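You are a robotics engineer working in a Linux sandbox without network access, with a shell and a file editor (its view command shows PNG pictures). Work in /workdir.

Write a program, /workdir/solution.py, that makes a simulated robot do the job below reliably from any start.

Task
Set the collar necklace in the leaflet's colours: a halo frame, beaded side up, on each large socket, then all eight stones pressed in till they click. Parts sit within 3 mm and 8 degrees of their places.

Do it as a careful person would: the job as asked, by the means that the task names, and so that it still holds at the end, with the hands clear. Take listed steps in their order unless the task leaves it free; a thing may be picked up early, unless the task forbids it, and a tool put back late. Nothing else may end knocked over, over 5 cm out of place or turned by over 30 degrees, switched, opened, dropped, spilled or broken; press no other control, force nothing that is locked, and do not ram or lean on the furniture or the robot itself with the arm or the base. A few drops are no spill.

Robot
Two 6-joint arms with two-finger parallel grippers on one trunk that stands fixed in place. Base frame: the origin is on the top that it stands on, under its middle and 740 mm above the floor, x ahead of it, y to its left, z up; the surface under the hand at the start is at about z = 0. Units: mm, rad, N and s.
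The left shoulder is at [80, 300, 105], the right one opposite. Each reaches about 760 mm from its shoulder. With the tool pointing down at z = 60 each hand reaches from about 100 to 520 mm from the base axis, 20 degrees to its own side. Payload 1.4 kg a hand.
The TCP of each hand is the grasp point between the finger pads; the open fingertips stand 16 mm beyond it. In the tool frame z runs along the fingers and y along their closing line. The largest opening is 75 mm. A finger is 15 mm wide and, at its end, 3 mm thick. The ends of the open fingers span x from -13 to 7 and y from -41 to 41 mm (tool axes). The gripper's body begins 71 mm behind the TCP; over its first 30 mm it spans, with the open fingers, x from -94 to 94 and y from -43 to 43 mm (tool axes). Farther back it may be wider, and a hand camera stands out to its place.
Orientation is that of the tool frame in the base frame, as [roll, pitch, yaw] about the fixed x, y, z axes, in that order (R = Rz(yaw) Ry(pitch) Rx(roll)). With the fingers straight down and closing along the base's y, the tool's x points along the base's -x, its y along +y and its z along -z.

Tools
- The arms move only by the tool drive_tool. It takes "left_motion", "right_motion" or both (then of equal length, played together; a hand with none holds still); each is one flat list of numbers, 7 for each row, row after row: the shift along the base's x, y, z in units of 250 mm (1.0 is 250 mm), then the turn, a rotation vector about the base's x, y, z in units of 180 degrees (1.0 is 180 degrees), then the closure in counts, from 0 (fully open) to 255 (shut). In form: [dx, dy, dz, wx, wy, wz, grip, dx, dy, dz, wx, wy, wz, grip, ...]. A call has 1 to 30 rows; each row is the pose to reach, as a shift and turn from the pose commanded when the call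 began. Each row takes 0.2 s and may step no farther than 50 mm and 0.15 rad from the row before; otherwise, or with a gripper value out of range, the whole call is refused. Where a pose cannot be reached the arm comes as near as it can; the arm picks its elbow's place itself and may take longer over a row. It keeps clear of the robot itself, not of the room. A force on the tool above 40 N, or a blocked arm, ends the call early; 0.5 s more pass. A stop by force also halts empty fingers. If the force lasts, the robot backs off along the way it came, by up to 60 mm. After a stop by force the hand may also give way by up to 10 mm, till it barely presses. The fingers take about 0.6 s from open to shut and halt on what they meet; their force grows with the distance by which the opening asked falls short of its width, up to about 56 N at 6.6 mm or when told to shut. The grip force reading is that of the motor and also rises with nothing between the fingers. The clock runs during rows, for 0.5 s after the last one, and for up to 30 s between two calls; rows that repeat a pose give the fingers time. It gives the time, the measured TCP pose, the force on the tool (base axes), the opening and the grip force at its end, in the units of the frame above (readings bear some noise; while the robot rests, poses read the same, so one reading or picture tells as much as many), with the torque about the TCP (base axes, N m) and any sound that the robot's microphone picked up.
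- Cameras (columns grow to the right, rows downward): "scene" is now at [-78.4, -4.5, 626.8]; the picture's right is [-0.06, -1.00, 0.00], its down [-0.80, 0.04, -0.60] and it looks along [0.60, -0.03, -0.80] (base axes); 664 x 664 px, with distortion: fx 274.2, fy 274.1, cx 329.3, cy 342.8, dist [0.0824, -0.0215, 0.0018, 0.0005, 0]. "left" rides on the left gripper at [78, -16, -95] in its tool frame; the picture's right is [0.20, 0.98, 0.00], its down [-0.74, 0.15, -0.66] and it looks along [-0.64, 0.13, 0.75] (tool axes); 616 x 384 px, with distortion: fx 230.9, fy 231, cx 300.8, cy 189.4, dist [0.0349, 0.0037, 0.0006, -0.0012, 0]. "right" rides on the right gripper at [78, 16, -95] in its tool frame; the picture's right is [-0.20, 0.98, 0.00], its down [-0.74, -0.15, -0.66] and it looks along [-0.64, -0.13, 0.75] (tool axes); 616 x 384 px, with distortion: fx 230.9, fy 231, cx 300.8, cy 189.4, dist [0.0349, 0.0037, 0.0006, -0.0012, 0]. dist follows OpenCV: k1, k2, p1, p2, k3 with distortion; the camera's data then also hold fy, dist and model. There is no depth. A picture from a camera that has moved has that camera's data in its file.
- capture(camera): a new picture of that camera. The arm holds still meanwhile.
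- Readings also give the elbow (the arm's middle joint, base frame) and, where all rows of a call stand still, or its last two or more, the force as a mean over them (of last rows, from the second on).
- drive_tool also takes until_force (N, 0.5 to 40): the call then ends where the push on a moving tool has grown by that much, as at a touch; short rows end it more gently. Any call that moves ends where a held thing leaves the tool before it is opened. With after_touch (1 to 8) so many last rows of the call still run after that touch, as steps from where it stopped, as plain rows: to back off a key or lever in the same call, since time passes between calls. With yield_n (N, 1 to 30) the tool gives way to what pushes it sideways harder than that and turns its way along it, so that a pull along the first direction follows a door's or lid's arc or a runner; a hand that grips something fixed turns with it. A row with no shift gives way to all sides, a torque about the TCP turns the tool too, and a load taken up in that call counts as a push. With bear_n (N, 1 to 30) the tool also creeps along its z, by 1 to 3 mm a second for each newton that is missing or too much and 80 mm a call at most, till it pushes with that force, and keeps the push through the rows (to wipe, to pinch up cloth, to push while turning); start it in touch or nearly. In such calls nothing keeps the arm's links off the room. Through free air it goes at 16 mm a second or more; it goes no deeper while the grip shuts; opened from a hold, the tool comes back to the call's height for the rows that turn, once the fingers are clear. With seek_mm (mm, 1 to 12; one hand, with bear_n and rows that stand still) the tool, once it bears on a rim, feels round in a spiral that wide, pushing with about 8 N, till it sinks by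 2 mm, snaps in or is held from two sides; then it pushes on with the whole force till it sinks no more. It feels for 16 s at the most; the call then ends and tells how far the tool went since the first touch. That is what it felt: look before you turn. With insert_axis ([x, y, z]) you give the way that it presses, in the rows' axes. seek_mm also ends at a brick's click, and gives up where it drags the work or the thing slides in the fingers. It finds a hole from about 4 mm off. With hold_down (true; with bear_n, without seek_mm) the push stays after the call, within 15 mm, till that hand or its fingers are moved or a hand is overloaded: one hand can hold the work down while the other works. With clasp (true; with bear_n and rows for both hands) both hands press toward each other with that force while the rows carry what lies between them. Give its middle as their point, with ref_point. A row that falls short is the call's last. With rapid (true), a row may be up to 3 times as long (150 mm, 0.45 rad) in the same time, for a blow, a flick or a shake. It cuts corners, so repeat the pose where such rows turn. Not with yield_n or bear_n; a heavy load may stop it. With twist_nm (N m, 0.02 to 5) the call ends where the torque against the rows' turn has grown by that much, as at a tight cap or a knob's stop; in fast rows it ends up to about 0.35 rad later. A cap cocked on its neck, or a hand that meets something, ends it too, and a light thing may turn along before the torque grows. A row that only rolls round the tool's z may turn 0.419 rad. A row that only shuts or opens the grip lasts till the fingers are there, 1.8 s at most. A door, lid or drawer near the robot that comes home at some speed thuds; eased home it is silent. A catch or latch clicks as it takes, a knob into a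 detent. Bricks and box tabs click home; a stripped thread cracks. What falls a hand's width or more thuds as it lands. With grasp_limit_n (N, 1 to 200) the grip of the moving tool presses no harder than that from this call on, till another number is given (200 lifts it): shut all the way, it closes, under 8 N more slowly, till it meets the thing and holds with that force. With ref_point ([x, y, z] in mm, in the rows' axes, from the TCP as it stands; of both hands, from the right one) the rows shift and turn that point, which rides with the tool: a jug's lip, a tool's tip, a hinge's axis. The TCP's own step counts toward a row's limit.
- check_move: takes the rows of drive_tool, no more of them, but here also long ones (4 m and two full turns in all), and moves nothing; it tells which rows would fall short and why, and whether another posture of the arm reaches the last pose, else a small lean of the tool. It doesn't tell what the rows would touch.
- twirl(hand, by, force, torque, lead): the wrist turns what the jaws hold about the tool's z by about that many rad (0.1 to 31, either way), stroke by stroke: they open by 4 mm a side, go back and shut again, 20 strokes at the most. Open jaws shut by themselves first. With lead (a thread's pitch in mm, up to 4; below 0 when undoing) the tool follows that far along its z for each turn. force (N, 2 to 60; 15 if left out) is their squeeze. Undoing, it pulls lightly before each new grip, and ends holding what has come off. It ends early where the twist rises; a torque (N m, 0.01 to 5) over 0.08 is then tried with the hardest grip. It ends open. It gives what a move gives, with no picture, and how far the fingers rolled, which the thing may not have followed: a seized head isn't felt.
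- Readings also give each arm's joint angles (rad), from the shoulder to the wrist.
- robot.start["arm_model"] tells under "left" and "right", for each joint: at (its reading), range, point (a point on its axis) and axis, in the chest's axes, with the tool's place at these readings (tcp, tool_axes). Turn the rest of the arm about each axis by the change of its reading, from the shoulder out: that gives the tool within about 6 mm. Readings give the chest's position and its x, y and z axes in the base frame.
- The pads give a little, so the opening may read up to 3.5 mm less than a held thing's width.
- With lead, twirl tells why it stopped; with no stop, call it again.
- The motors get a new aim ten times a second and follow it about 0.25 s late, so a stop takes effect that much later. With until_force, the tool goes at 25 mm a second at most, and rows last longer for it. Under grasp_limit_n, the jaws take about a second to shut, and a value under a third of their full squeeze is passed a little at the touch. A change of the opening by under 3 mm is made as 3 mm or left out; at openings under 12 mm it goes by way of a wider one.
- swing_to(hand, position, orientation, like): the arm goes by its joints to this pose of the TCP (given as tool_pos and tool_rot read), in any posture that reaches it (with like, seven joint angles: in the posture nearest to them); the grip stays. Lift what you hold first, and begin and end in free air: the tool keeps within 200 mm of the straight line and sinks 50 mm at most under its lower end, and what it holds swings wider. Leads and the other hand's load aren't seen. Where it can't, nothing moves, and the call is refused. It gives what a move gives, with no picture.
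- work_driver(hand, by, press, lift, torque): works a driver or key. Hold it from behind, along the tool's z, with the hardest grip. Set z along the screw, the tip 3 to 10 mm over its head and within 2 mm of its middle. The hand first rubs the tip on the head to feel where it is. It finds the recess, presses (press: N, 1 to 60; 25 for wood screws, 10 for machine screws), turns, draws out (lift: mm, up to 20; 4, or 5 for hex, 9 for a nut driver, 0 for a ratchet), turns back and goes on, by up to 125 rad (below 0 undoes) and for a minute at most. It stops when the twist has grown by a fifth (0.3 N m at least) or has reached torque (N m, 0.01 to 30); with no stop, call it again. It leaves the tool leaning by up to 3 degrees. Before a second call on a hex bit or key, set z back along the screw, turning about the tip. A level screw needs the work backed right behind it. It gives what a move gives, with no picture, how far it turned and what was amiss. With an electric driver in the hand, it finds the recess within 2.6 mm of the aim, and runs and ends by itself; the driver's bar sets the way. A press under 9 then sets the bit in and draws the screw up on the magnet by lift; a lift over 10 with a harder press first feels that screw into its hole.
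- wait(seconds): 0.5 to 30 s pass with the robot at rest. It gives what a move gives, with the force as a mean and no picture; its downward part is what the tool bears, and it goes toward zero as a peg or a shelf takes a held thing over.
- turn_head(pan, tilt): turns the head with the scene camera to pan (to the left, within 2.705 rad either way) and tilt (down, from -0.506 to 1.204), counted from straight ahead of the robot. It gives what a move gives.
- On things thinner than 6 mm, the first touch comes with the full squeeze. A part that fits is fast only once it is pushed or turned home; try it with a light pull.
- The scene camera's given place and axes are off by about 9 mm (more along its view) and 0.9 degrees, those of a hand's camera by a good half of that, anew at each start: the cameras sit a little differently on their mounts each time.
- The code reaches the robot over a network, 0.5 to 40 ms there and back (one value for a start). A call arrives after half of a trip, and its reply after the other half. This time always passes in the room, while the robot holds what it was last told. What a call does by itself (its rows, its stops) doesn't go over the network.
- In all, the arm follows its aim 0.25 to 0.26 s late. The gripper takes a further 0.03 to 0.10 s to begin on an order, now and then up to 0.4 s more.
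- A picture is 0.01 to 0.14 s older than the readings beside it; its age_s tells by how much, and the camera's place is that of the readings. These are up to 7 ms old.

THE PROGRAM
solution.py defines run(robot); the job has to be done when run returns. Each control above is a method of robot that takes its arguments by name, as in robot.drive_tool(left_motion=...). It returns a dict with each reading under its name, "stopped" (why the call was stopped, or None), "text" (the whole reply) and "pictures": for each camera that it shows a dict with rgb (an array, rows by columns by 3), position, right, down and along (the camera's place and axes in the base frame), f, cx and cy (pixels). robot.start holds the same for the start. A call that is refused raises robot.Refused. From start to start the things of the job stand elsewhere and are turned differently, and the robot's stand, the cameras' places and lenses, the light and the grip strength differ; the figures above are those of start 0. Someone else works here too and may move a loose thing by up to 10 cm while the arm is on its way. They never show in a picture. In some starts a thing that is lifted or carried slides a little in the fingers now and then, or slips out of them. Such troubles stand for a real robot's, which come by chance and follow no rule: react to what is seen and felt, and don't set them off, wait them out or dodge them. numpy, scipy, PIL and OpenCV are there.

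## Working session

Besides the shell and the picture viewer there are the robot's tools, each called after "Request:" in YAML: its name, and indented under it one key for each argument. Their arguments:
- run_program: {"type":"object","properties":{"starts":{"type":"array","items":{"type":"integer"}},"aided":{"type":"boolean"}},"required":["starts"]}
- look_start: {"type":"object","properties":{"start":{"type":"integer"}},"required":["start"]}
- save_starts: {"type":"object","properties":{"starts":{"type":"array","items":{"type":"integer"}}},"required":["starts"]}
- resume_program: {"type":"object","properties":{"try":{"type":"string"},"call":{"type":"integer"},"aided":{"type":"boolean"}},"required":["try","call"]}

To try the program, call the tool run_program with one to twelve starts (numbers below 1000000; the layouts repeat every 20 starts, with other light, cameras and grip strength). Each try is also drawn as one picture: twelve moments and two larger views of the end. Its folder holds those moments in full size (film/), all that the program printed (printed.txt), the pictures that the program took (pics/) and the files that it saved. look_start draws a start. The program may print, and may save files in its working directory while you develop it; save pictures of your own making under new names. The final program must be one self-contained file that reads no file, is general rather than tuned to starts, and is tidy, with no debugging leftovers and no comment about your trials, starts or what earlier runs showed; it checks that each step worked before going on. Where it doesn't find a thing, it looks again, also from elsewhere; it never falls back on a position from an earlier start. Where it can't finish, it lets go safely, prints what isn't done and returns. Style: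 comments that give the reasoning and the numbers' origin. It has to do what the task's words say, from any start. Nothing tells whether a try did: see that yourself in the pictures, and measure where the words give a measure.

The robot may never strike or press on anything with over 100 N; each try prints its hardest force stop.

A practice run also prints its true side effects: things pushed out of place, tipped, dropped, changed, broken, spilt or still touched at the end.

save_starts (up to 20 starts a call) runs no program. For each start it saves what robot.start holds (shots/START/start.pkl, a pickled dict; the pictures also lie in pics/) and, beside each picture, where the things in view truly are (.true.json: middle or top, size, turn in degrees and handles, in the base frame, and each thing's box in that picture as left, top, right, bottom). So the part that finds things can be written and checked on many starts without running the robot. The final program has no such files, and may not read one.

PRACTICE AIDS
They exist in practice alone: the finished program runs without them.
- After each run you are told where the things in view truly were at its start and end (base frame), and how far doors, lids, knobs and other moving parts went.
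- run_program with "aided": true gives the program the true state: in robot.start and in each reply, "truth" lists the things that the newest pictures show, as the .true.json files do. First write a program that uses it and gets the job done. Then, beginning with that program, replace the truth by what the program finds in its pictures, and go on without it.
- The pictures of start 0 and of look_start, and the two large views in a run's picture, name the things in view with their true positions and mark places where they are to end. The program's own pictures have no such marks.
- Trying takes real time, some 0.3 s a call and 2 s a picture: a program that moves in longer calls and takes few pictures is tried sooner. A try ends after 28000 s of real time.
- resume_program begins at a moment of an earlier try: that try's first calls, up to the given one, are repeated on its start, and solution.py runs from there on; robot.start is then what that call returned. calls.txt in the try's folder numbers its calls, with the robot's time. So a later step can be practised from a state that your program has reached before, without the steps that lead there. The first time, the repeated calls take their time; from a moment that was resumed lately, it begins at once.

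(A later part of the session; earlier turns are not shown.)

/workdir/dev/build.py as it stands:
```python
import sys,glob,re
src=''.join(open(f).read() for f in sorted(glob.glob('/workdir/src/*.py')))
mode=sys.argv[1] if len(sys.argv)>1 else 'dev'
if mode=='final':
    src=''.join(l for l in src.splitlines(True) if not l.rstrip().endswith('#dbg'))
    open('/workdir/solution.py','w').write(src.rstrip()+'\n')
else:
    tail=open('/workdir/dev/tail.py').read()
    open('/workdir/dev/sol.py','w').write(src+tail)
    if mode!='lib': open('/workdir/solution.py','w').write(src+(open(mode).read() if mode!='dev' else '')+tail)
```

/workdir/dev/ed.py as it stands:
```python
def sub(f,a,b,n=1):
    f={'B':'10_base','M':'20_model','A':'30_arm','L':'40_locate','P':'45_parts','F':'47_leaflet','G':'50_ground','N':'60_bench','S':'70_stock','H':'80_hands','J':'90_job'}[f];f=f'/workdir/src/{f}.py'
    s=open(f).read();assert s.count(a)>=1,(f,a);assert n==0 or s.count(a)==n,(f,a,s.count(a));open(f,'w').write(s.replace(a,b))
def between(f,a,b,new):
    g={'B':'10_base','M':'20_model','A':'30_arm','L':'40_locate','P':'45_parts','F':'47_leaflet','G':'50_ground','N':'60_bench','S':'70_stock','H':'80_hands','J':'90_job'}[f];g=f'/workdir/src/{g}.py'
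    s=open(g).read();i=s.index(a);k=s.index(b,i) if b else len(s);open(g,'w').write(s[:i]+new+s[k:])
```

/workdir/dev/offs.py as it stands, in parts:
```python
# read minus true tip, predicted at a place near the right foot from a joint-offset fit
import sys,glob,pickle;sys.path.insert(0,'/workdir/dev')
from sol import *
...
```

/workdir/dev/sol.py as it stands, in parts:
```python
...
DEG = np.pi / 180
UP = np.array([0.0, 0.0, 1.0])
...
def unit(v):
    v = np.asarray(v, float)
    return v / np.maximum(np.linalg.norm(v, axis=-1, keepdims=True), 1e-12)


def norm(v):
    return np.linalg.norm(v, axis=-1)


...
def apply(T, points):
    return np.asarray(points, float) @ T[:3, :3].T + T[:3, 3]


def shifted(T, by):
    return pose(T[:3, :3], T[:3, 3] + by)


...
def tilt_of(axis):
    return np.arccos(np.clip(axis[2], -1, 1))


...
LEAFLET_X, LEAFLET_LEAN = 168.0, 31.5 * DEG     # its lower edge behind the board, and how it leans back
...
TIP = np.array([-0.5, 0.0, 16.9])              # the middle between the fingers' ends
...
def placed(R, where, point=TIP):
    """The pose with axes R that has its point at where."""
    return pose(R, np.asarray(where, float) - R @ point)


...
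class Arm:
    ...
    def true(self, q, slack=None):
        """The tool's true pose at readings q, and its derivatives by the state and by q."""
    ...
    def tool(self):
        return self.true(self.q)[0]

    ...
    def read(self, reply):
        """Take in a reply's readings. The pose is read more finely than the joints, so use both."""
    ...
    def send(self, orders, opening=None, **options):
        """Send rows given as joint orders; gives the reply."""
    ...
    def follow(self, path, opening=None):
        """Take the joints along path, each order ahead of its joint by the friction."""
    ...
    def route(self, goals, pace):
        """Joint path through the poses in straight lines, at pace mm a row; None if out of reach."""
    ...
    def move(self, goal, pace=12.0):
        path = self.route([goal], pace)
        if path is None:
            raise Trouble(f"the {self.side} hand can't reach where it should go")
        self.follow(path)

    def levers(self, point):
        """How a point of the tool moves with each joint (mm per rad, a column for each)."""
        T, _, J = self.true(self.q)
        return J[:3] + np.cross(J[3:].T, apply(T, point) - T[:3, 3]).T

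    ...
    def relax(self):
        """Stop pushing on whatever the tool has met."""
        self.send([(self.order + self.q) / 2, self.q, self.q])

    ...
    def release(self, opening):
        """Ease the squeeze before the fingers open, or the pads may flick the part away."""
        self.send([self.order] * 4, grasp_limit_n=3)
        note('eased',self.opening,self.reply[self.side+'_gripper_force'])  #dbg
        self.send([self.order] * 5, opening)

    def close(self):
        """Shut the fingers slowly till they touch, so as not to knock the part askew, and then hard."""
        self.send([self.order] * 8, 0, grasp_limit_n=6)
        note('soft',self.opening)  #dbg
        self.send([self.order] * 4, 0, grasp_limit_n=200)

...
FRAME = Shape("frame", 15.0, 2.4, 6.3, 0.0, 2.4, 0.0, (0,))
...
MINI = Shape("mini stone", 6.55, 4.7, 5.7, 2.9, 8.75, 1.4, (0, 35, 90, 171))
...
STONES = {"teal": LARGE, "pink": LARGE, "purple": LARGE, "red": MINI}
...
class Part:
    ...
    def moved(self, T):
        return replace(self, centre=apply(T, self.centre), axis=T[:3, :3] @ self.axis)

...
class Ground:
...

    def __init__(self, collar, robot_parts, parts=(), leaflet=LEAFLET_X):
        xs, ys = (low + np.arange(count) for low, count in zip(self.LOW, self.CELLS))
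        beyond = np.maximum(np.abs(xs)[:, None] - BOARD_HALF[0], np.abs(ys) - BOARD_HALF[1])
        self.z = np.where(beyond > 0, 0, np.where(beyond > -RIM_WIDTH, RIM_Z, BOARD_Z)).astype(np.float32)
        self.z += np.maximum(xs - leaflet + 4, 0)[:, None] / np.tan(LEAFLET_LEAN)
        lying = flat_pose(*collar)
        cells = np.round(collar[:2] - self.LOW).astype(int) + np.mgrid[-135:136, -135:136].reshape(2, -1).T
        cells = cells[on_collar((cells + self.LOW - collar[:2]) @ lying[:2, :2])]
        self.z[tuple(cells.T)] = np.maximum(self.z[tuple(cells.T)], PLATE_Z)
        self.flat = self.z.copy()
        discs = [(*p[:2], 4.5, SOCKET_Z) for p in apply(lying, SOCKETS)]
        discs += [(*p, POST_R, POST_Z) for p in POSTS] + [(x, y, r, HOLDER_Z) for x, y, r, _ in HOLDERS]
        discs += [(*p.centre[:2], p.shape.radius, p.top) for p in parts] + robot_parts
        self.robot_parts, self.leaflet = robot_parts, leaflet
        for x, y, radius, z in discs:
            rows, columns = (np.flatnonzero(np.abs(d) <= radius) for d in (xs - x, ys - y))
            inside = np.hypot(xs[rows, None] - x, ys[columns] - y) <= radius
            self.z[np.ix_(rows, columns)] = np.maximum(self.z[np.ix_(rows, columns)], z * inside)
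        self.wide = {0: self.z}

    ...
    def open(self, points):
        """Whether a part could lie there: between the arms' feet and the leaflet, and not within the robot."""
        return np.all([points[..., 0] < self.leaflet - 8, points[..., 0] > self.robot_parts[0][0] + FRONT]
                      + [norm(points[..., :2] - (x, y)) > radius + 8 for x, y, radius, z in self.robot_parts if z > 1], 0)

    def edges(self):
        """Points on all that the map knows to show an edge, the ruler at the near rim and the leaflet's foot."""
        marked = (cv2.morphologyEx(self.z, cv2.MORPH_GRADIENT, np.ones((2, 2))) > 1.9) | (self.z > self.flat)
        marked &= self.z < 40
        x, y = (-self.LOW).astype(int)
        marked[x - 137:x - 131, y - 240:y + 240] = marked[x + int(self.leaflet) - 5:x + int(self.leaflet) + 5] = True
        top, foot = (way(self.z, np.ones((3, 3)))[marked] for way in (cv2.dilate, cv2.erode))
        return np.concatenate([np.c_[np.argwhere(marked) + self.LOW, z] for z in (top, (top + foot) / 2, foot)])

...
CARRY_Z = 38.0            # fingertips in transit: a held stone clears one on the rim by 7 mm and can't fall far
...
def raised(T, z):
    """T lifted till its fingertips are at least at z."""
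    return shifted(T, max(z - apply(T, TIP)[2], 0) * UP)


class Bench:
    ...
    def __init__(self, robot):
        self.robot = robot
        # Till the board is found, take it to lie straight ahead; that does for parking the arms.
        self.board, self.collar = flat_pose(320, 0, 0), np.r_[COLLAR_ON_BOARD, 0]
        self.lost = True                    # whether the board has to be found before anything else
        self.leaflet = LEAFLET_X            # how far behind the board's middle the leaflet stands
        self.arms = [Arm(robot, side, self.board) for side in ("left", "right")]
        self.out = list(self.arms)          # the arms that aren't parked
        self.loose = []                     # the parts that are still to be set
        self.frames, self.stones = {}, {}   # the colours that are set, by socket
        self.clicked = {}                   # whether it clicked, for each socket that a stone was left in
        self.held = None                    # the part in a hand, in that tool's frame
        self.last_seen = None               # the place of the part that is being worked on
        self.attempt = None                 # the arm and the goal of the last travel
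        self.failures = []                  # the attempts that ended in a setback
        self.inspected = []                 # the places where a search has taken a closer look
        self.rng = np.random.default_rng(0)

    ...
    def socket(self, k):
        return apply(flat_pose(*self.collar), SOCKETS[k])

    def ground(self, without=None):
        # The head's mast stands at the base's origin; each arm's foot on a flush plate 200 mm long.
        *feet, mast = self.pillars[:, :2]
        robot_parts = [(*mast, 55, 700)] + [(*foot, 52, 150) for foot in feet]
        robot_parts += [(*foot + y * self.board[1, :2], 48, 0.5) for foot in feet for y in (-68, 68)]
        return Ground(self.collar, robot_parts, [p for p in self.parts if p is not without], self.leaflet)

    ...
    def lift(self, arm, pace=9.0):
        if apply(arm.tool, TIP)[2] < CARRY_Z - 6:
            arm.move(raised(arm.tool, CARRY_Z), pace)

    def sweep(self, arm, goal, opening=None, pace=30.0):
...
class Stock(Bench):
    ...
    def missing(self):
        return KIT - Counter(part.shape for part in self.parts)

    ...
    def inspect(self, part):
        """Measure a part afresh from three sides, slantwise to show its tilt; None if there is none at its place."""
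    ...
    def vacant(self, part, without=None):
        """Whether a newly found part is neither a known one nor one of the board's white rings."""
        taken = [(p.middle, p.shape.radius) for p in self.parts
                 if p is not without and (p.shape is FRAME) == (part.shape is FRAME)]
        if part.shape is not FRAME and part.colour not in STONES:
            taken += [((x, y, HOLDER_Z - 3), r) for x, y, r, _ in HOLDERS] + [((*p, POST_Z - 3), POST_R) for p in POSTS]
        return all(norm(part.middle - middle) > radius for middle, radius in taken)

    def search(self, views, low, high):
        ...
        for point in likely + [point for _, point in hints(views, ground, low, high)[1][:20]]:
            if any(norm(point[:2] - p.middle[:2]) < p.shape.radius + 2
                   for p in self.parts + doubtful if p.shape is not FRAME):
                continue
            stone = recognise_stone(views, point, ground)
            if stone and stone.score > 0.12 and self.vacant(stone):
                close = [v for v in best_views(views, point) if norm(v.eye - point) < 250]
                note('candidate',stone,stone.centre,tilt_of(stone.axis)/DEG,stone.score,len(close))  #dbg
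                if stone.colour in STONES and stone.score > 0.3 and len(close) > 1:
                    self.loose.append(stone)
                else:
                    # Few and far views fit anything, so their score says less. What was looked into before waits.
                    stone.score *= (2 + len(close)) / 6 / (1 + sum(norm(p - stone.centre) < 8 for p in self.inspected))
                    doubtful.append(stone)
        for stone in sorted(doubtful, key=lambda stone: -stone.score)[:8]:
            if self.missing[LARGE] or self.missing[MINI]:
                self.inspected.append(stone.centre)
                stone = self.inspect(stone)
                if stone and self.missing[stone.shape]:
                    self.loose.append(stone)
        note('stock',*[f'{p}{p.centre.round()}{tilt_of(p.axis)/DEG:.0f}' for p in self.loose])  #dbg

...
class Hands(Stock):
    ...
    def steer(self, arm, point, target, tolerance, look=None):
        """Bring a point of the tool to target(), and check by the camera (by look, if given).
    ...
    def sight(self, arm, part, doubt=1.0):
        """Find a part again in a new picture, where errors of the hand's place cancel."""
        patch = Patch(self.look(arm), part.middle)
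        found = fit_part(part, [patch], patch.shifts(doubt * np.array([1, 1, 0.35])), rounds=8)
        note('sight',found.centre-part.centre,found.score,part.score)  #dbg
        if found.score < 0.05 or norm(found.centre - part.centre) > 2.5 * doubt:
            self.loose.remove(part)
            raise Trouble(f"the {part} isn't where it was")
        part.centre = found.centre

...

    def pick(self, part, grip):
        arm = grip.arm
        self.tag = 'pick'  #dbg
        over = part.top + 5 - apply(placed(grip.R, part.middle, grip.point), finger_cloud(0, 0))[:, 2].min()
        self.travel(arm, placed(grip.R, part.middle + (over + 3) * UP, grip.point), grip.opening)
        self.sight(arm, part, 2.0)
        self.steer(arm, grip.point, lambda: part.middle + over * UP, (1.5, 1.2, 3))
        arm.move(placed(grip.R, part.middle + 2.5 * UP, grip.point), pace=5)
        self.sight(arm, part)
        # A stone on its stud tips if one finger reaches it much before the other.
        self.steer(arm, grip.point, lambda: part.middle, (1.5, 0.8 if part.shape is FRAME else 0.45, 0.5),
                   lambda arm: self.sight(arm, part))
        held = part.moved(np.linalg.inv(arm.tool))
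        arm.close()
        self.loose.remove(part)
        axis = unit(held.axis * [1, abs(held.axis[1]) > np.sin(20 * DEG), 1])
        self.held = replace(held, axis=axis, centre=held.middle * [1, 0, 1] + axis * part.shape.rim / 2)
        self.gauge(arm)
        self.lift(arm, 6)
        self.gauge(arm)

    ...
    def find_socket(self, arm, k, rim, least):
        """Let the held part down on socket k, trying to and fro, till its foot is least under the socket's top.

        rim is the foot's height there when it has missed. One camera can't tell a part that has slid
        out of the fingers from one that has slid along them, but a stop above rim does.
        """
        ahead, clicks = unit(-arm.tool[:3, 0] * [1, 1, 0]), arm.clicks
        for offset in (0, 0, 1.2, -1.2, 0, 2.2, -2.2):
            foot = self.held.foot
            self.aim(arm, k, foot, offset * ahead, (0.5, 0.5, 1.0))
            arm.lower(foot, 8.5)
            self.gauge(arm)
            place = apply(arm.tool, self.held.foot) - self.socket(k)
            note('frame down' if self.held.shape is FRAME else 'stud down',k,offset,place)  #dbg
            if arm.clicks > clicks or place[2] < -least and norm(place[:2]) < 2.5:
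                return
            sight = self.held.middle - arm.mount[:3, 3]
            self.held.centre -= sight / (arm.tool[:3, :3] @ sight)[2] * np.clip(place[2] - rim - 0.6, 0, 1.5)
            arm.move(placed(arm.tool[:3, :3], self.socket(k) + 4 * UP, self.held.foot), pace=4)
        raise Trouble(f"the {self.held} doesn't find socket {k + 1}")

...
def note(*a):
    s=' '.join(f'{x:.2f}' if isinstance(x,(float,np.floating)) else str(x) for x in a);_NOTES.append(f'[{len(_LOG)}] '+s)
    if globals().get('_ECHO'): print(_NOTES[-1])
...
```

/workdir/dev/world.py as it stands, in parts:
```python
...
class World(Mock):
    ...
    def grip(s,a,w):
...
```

```bash
cd /workdir && cp -r src /tmp/src_v032 && cat > /tmp/e1.py <<'EOF'
import sys
sys.path.insert(0,'/workdir/dev')
from ed import *
# 1. soft touch, then squeeze
between(A,'    def close(self):','@@END@@','') if False else None
s=open('/workdir/src/30_arm.py').read()
i=s.index('    def close(self):')
s=s[:i]+'''    def touch(self):
        """Shut the fingers slowly and lightly, so as not to knock the part askew."""
        self.send([self.order] * 8, 0, grasp_limit_n=6)
        note('soft',self.opening)  #dbg

    def squeeze(self):
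        self.send([self.order] * 4, 0, grasp_limit_n=200)
'''
open('/workdir/src/30_arm.py','w').write(s)
sub(A,'''    def levers(self, point):''','''    def rise(self, height, pace):
        """Lift the tool straight up. A joint at its limit is left out, and the tool turns a little instead."""
        path = self.route([shifted(self.tool, height * UP)], pace)
        if path is None:
            free = np.minimum(self.q - self.limits[:, 0], self.limits[:, 1] - self.q) > 6 * DEG
            rows = np.r_[self.levers(TIP), 30 * self.true(self.q)[2][3:]] * free
            step = np.linalg.lstsq(rows, np.r_[height * UP, 0, 0, 0], rcond=1e-3)[0]
            path = np.linspace(self.q, self.q + step, int(height / pace) + 2)[1:]
        self.follow(path)

    def levers(self, point):''')
sub(N,'''        if apply(arm.tool, TIP)[2] < CARRY_Z - 6:
            arm.move(raised(arm.tool, CARRY_Z), pace)
''','''        height = CARRY_Z - apply(arm.tool, TIP)[2]
        if height > 6:
            arm.rise(height, pace)
''')
between(H,'''        self.sight(arm, part)
        # A stone on its stud tips''','''        self.loose.remove(part)
        axis = unit(held.axis''','''        held = self.pinch(part, grip)
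        arm.squeeze()
''')
sub(H,'''    def pick(self, part, grip):''','''    def pinch(self, part, grip):
        """Bring the pads round a part's rim and shut them lightly; gives the part in the tool's frame.

        A stone on its stud tips if one finger reaches it 0.7 mm before the other, and then won't
        click. The moving fingers shake the joints loose, so their orders are eased first, and a
        touch that has slipped all the same is done again.
        """
        arm, tippy = grip.arm, part.shape is not FRAME and tilt_of(part.axis) < 8 * DEG

        def settled(arm):
            arm.relax()
            self.sight(arm, part)

        for retries in (3, 2, 1, 0):
            self.sight(arm, part)
            self.steer(arm, grip.point, lambda: part.middle, (1.5, 0.45 if tippy else 0.8, 0.7), settled)
            arm.touch()
            held = part.moved(np.linalg.inv(arm.tool))
            miss = np.abs(held.middle - grip.point)
            note('pinch',held.middle-grip.point)  #dbg
            if not retries or miss[2] < 1.4 and (miss[1] < 0.7 or not tippy):
                return held
            arm.release(grip.opening)

    def pick(self, part, grip):''')
# 2. keep the tool's axes
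sub(H,'''        ahead, clicks = unit(-arm.tool[:3, 0] * [1, 1, 0]), arm.clicks
''','''        R, clicks = arm.tool[:3, :3], arm.clicks
        ahead = unit(-R[:, 0] * [1, 1, 0])
''')
sub(H,'''arm.move(placed(arm.tool[:3, :3], self.socket(k) + 4 * UP, self.held.foot), pace=4)''','''arm.move(placed(R, self.socket(k) + 4 * UP, self.held.foot), pace=4)''')
# 4. stock
sub(S,'''        return all(norm(part.middle - middle) > radius''','''        if part.shape is MINI and part.colour is None and part.score < 0.45:
            # An empty socket looks a little like a small stone's back.
            taken += [(self.socket(k), 5) for k in range(8)]
        return all(norm(part.middle - middle) > radius''')
sub(S,'''                if stone.colour in STONES and stone.score > 0.3 and len(close) > 1:
''','''                known = any(p.colour == stone.colour and norm(p.middle - stone.middle) < 2.5 for p in old)
                if known or stone.colour in STONES and stone.score > 0.3 and len(close) > 1:
''')
sub(S,'''                self.inspected.append(stone.centre)
                stone = self.inspect(stone)
                if stone and self.missing[stone.shape]:
                    self.loose.append(stone)
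''','''                found = self.inspect(stone)
                if found is None:
                    self.refuted.append(stone.centre)
                elif self.missing[found.shape]:
                    self.loose.append(found)
''')
sub(S,'''What was looked into before waits.''','''What was refuted before waits.''')
sub(S,'for p in self.inspected','for p in self.refuted')
sub(N,'''        self.inspected = []                 # the places where a search has taken a closer look
''','''        self.refuted = []                   # the places where a closer look has found no stone
''')
# leftovers
sub(N,'''        self.leaflet = LEAFLET_X            # how far behind the board's middle the leaflet stands
''','')
sub(N,', [p for p in self.parts if p is not without], self.leaflet)',', [p for p in self.parts if p is not without])')
sub(G,'parts=(), leaflet=LEAFLET_X):','parts=()):')
sub(G,'xs - leaflet + 4','xs - LEAFLET_X + 4')
sub(G,'self.robot_parts, self.leaflet = robot_parts, leaflet','self.robot_parts = robot_parts')
sub(G,'points[..., 0] < self.leaflet - 8','points[..., 0] < LEAFLET_X - 8')
sub(G,'marked[x + int(self.leaflet) - 5:x + int(self.leaflet) + 5]','marked[x + int(LEAFLET_X) - 5:x + int(LEAFLET_X) + 5]')
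EOF
cat dev/ed.py; python3 /tmp/e1.py && diff -r /tmp/src_v032 src | head -150; grep -n "leaflet\b" dev/*.py | grep -v "sol.py" | head
```

```text
def sub(f,a,b,n=1):
    f={'B':'10_base','M':'20_model','A':'30_arm','L':'40_locate','P':'45_parts','F':'47_leaflet','G':'50_ground','N':'60_bench','S':'70_stock','H':'80_hands','J':'90_job'}[f];f=f'/workdir/src/{f}.py'
    s=open(f).read();assert s.count(a)>=1,(f,a);assert n==0 or s.count(a)==n,(f,a,s.count(a));open(f,'w').write(s.replace(a,b))
def between(f,a,b,new):
    g={'B':'10_base','M':'20_model','A':'30_arm','L':'40_locate','P':'45_parts','F':'47_leaflet','G':'50_ground','N':'60_bench','S':'70_stock','H':'80_hands','J':'90_job'}[f];g=f'/workdir/src/{g}.py'
    s=open(g).read();i=s.index(a);k=s.index(b,i) if b else len(s);open(g,'w').write(s[:i]+new+s[k:])
dev/ed.py:2:    f={'B':'10_base','M':'20_model','A':'30_arm','L':'40_locate','P':'45_parts','F':'47_leaflet','G':'50_ground','N':'60_bench','S':'70_stock','H':'80_hands','J':'90_job'}[f];f=f'/workdir/src/{f}.py'
dev/ed.py:5:    g={'B':'10_base','M':'20_model','A':'30_arm','L':'40_locate','P':'45_parts','F':'47_leaflet','G':'50_ground','N':'60_bench','S':'70_stock','H':'80_hands','J':'90_job'}[f];g=f'/workdir/src/{g}.py'
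dev/exp3.py:34:                if T is not None: a.move(T,opening=75);x.look(a,'leaflet')
dev/lf.py:8:        E=[(n,e) for n,k,e in ev if k=='view' and e.get('tag')=='leaflet']
dev/mkdata.py:13:        if k=='view' and e.get('tag') not in('survey','leaflet'):
dev/world.py:55:    sol.read_leaflet=lambda v:[{c:0.} for c in 'gold black gold black gold teal pink purple pink teal white red white'.split()]Traceback (most recent call last):
  File "/tmp/e1.py", line 17, in <module>
    sub(A,'''    def levers(self, point):''','''    def rise(self, height, pace):
        ^
NameError: name 'A' is not defined
```

```bash
cd /workdir && echo "B,M,A,L,P,F,G,N,S,H,J='BMALPFGNSHJ'" >> dev/ed.py && cp /tmp/src_v032/*.py src/ && python3 /tmp/e1.py && diff -r /tmp/src_v032 src | grep -c '^[<>]' && python3 dev/build.py dev && python3 -c "import ast;ast.parse(open('solution.py').read())" && (python3 -m pyflakes solution.py 2>/dev/null | head); cat dev/brief.py; cat dev/picks.py
```

```text
92
# brief.py RUN : one line per handled part
import sys,glob,re
for run in sorted(glob.glob(f'/workdir/runs/{sys.argv[1]}*')):
    print('##',run.split('/')[-1]);line=''
    for n in open(run+'/notes.txt'):
        n=re.sub(r'\s+',' ',n.strip()).replace('[ ','[').replace(' ]',']');m=re.match(r'\[(\d+)\] (.*)',n)
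        if not m: continue
        i,t=m.groups()
        if t.startswith('== '): print(line);line=f'{i} '+t[10:].replace(' stone','').replace(' large','L').replace(' mini','M');g=0
        elif t.startswith('grip'): line+=' g'+t[t.rfind(' ',0,t.find('(')-1):].replace("'",'').replace(' ','')
        elif t.startswith('gauge'):
            g+=1
            if g==1: line+=' h'+t[6:t.find(']')+1]
            else:
                d=[float(x) for x in re.findall(r'\[(.*?)\]',t)[1].split()]
                if max(map(abs,d))>.5: line+=f' SL{i}{d[:2]}'
        elif t.startswith('stud down') or t.startswith('frame down') or t.startswith('top down'): line+=f' {t[0]}{i}'+t[t.find('['):]
        elif t.startswith('press'):
            if 'snap' in t: line+=' SNAP'+t.split()[1]
        elif t.startswith('down'): line+=' SET'+t[4:]
        elif t.startswith('!!'): line+=f' !!{i}'+t[2:]
        elif t.startswith('Trace'): line+=' TRACEBACK'
    print(line)
# picks.py RUNS : per pick of an upright stone, how the estimate of the held stone compares with the truth
import sys,glob,pickle,re,numpy as np
rows=[]
for run in sorted(sum([glob.glob(f'/workdir/runs/{r}*') for r in sys.argv[1:]],[])):
    try: st,L=pickle.load(open(run+'/log.pkl','rb'));ev=pickle.load(open(run+'/ev.pkl','rb'))
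    except Exception: continue
    N=[re.match(r'\[(\d+)\] (.*)',re.sub(r'\s+',' ',n.strip()).replace('[ ','[')) for n in open(run+'/notes.txt')];N=[(int(m[1]),m[2]) for m in N if m]
    views={i:k for i,kind,k in ev if kind=='view'};vi=sorted(views)
    vec=lambda t:[np.array(x.split(),float) for x in re.findall(r'\[(.*?)\]',t)]
    def last_drive(i):
        while L[i-1][0]!='drive_tool': i-=1
        return L[i-1][2]
    def true(i,colour,side):
        tp=np.array(last_drive(i)[side+'_tool_pos']);c=[x for x in L[i-1][2].get('truth') or [] if colour in x['name'] and 'snap' in x['name']]
        return min(c,key=lambda x:np.linalg.norm((x['centre']-tp)[:2])) if c else None
    for n,(i,t) in enumerate(N):
        if not t.startswith('soft'): continue
        G=[]
        for j,u in N[n+1:]:
            if u.startswith('gauge'): G.append((j,vec(u),float(re.match(r'gauge \[.*?\] \[.*?\] (\S+)',u)[1])))
            if u.startswith(('stud down','frame down','eased','!!','soft')): break
        if len(G)<3: continue
        v=views[G[0][0]];h=v['held'];side=v['side']
        if h['shape']=='frame' or not h['colour']: continue
        T=v['T']@np.linalg.inv(v['mount'])
        if (T[:3,:3]@h['axis'])[2]<.99: continue
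        p=[k for k in vi if k<i][-1];T0=views[p]['T']@np.linalg.inv(v['mount'])
        t0=true(p,h['colour'],side)
        if not t0 or t0['tilt']>3: continue
        a,b=last_drive(p),last_drive(G[0][0]);dread=np.array(b[side+'_tool_pos'])-a[side+'_tool_pos']
        ez=[];tl=[]
        for j,g,sc in G[1:]:
            Tj=views[j]['T']@np.linalg.inv(v['mount']);tr=true(j,h['colour'],side)
            if tr:
                c=Tj[:3,:3]@g[0]+Tj[:3,3];off=(4.2-8.9)/2 if h['shape'][0]=='l' else (2.9-8.75)/2
                ez.append(c[2]+off-(tr['centre'][2]*2+sum(tr['foot_top_z']))/4);tl.append(tr['tilt'])
        t1=true(G[0][0],h['colour'],side)
        if not ez or not t1: continue
        before=G[0][1][0]-G[0][1][1];ahead=-T[:3,0]*[1,1,0];ahead/=np.linalg.norm(ahead)
        miss=vec(N[n-1][1])[0]-(T-T0)[:3,3];sd=np.cross([0,0,1],ahead)
        rows.append(dict(run=run[-12:],i=i,ma=miss@ahead,ms=miss@sd,mz=miss[2],ams=abs(miss@sd),ama=abs(miss@ahead),amz=abs(miss[2]),adra=abs(dread@ahead),adrs=abs(dread@sd),s=h['shape'][0],x0=before[0],z0=before[2],dx=G[-1][1][0][0]-before[0],dz=G[-1][1][0][2]-before[2],dx1=G[0][1][1][0],ez=np.mean(ez[-2:]),ez1=ez[0],tilt=t1['tilt'],tiltl=tl[-1],
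            dra=dread@ahead,drz=dread[2],dTa=(T-T0)[:3,3]@ahead,dTz=(T-T0)[2,3],lean=np.degrees(np.arcsin(T[2,0])),roll=np.degrees(np.arcsin(T[2,1])),up=t1['centre'][2]-t0['centre'][2],mv=(np.array(t1['centre'])-t0['centre'])@ahead,soft=float(t.split()[1]),w=b[side+'_grip_width'],sc=G[-1][2],fr=np.mean([g[3][1] for j,g,sc in G if len(g)>3])))
pickle.dump(rows,open('/tmp/picks.pkl','wb'))
```

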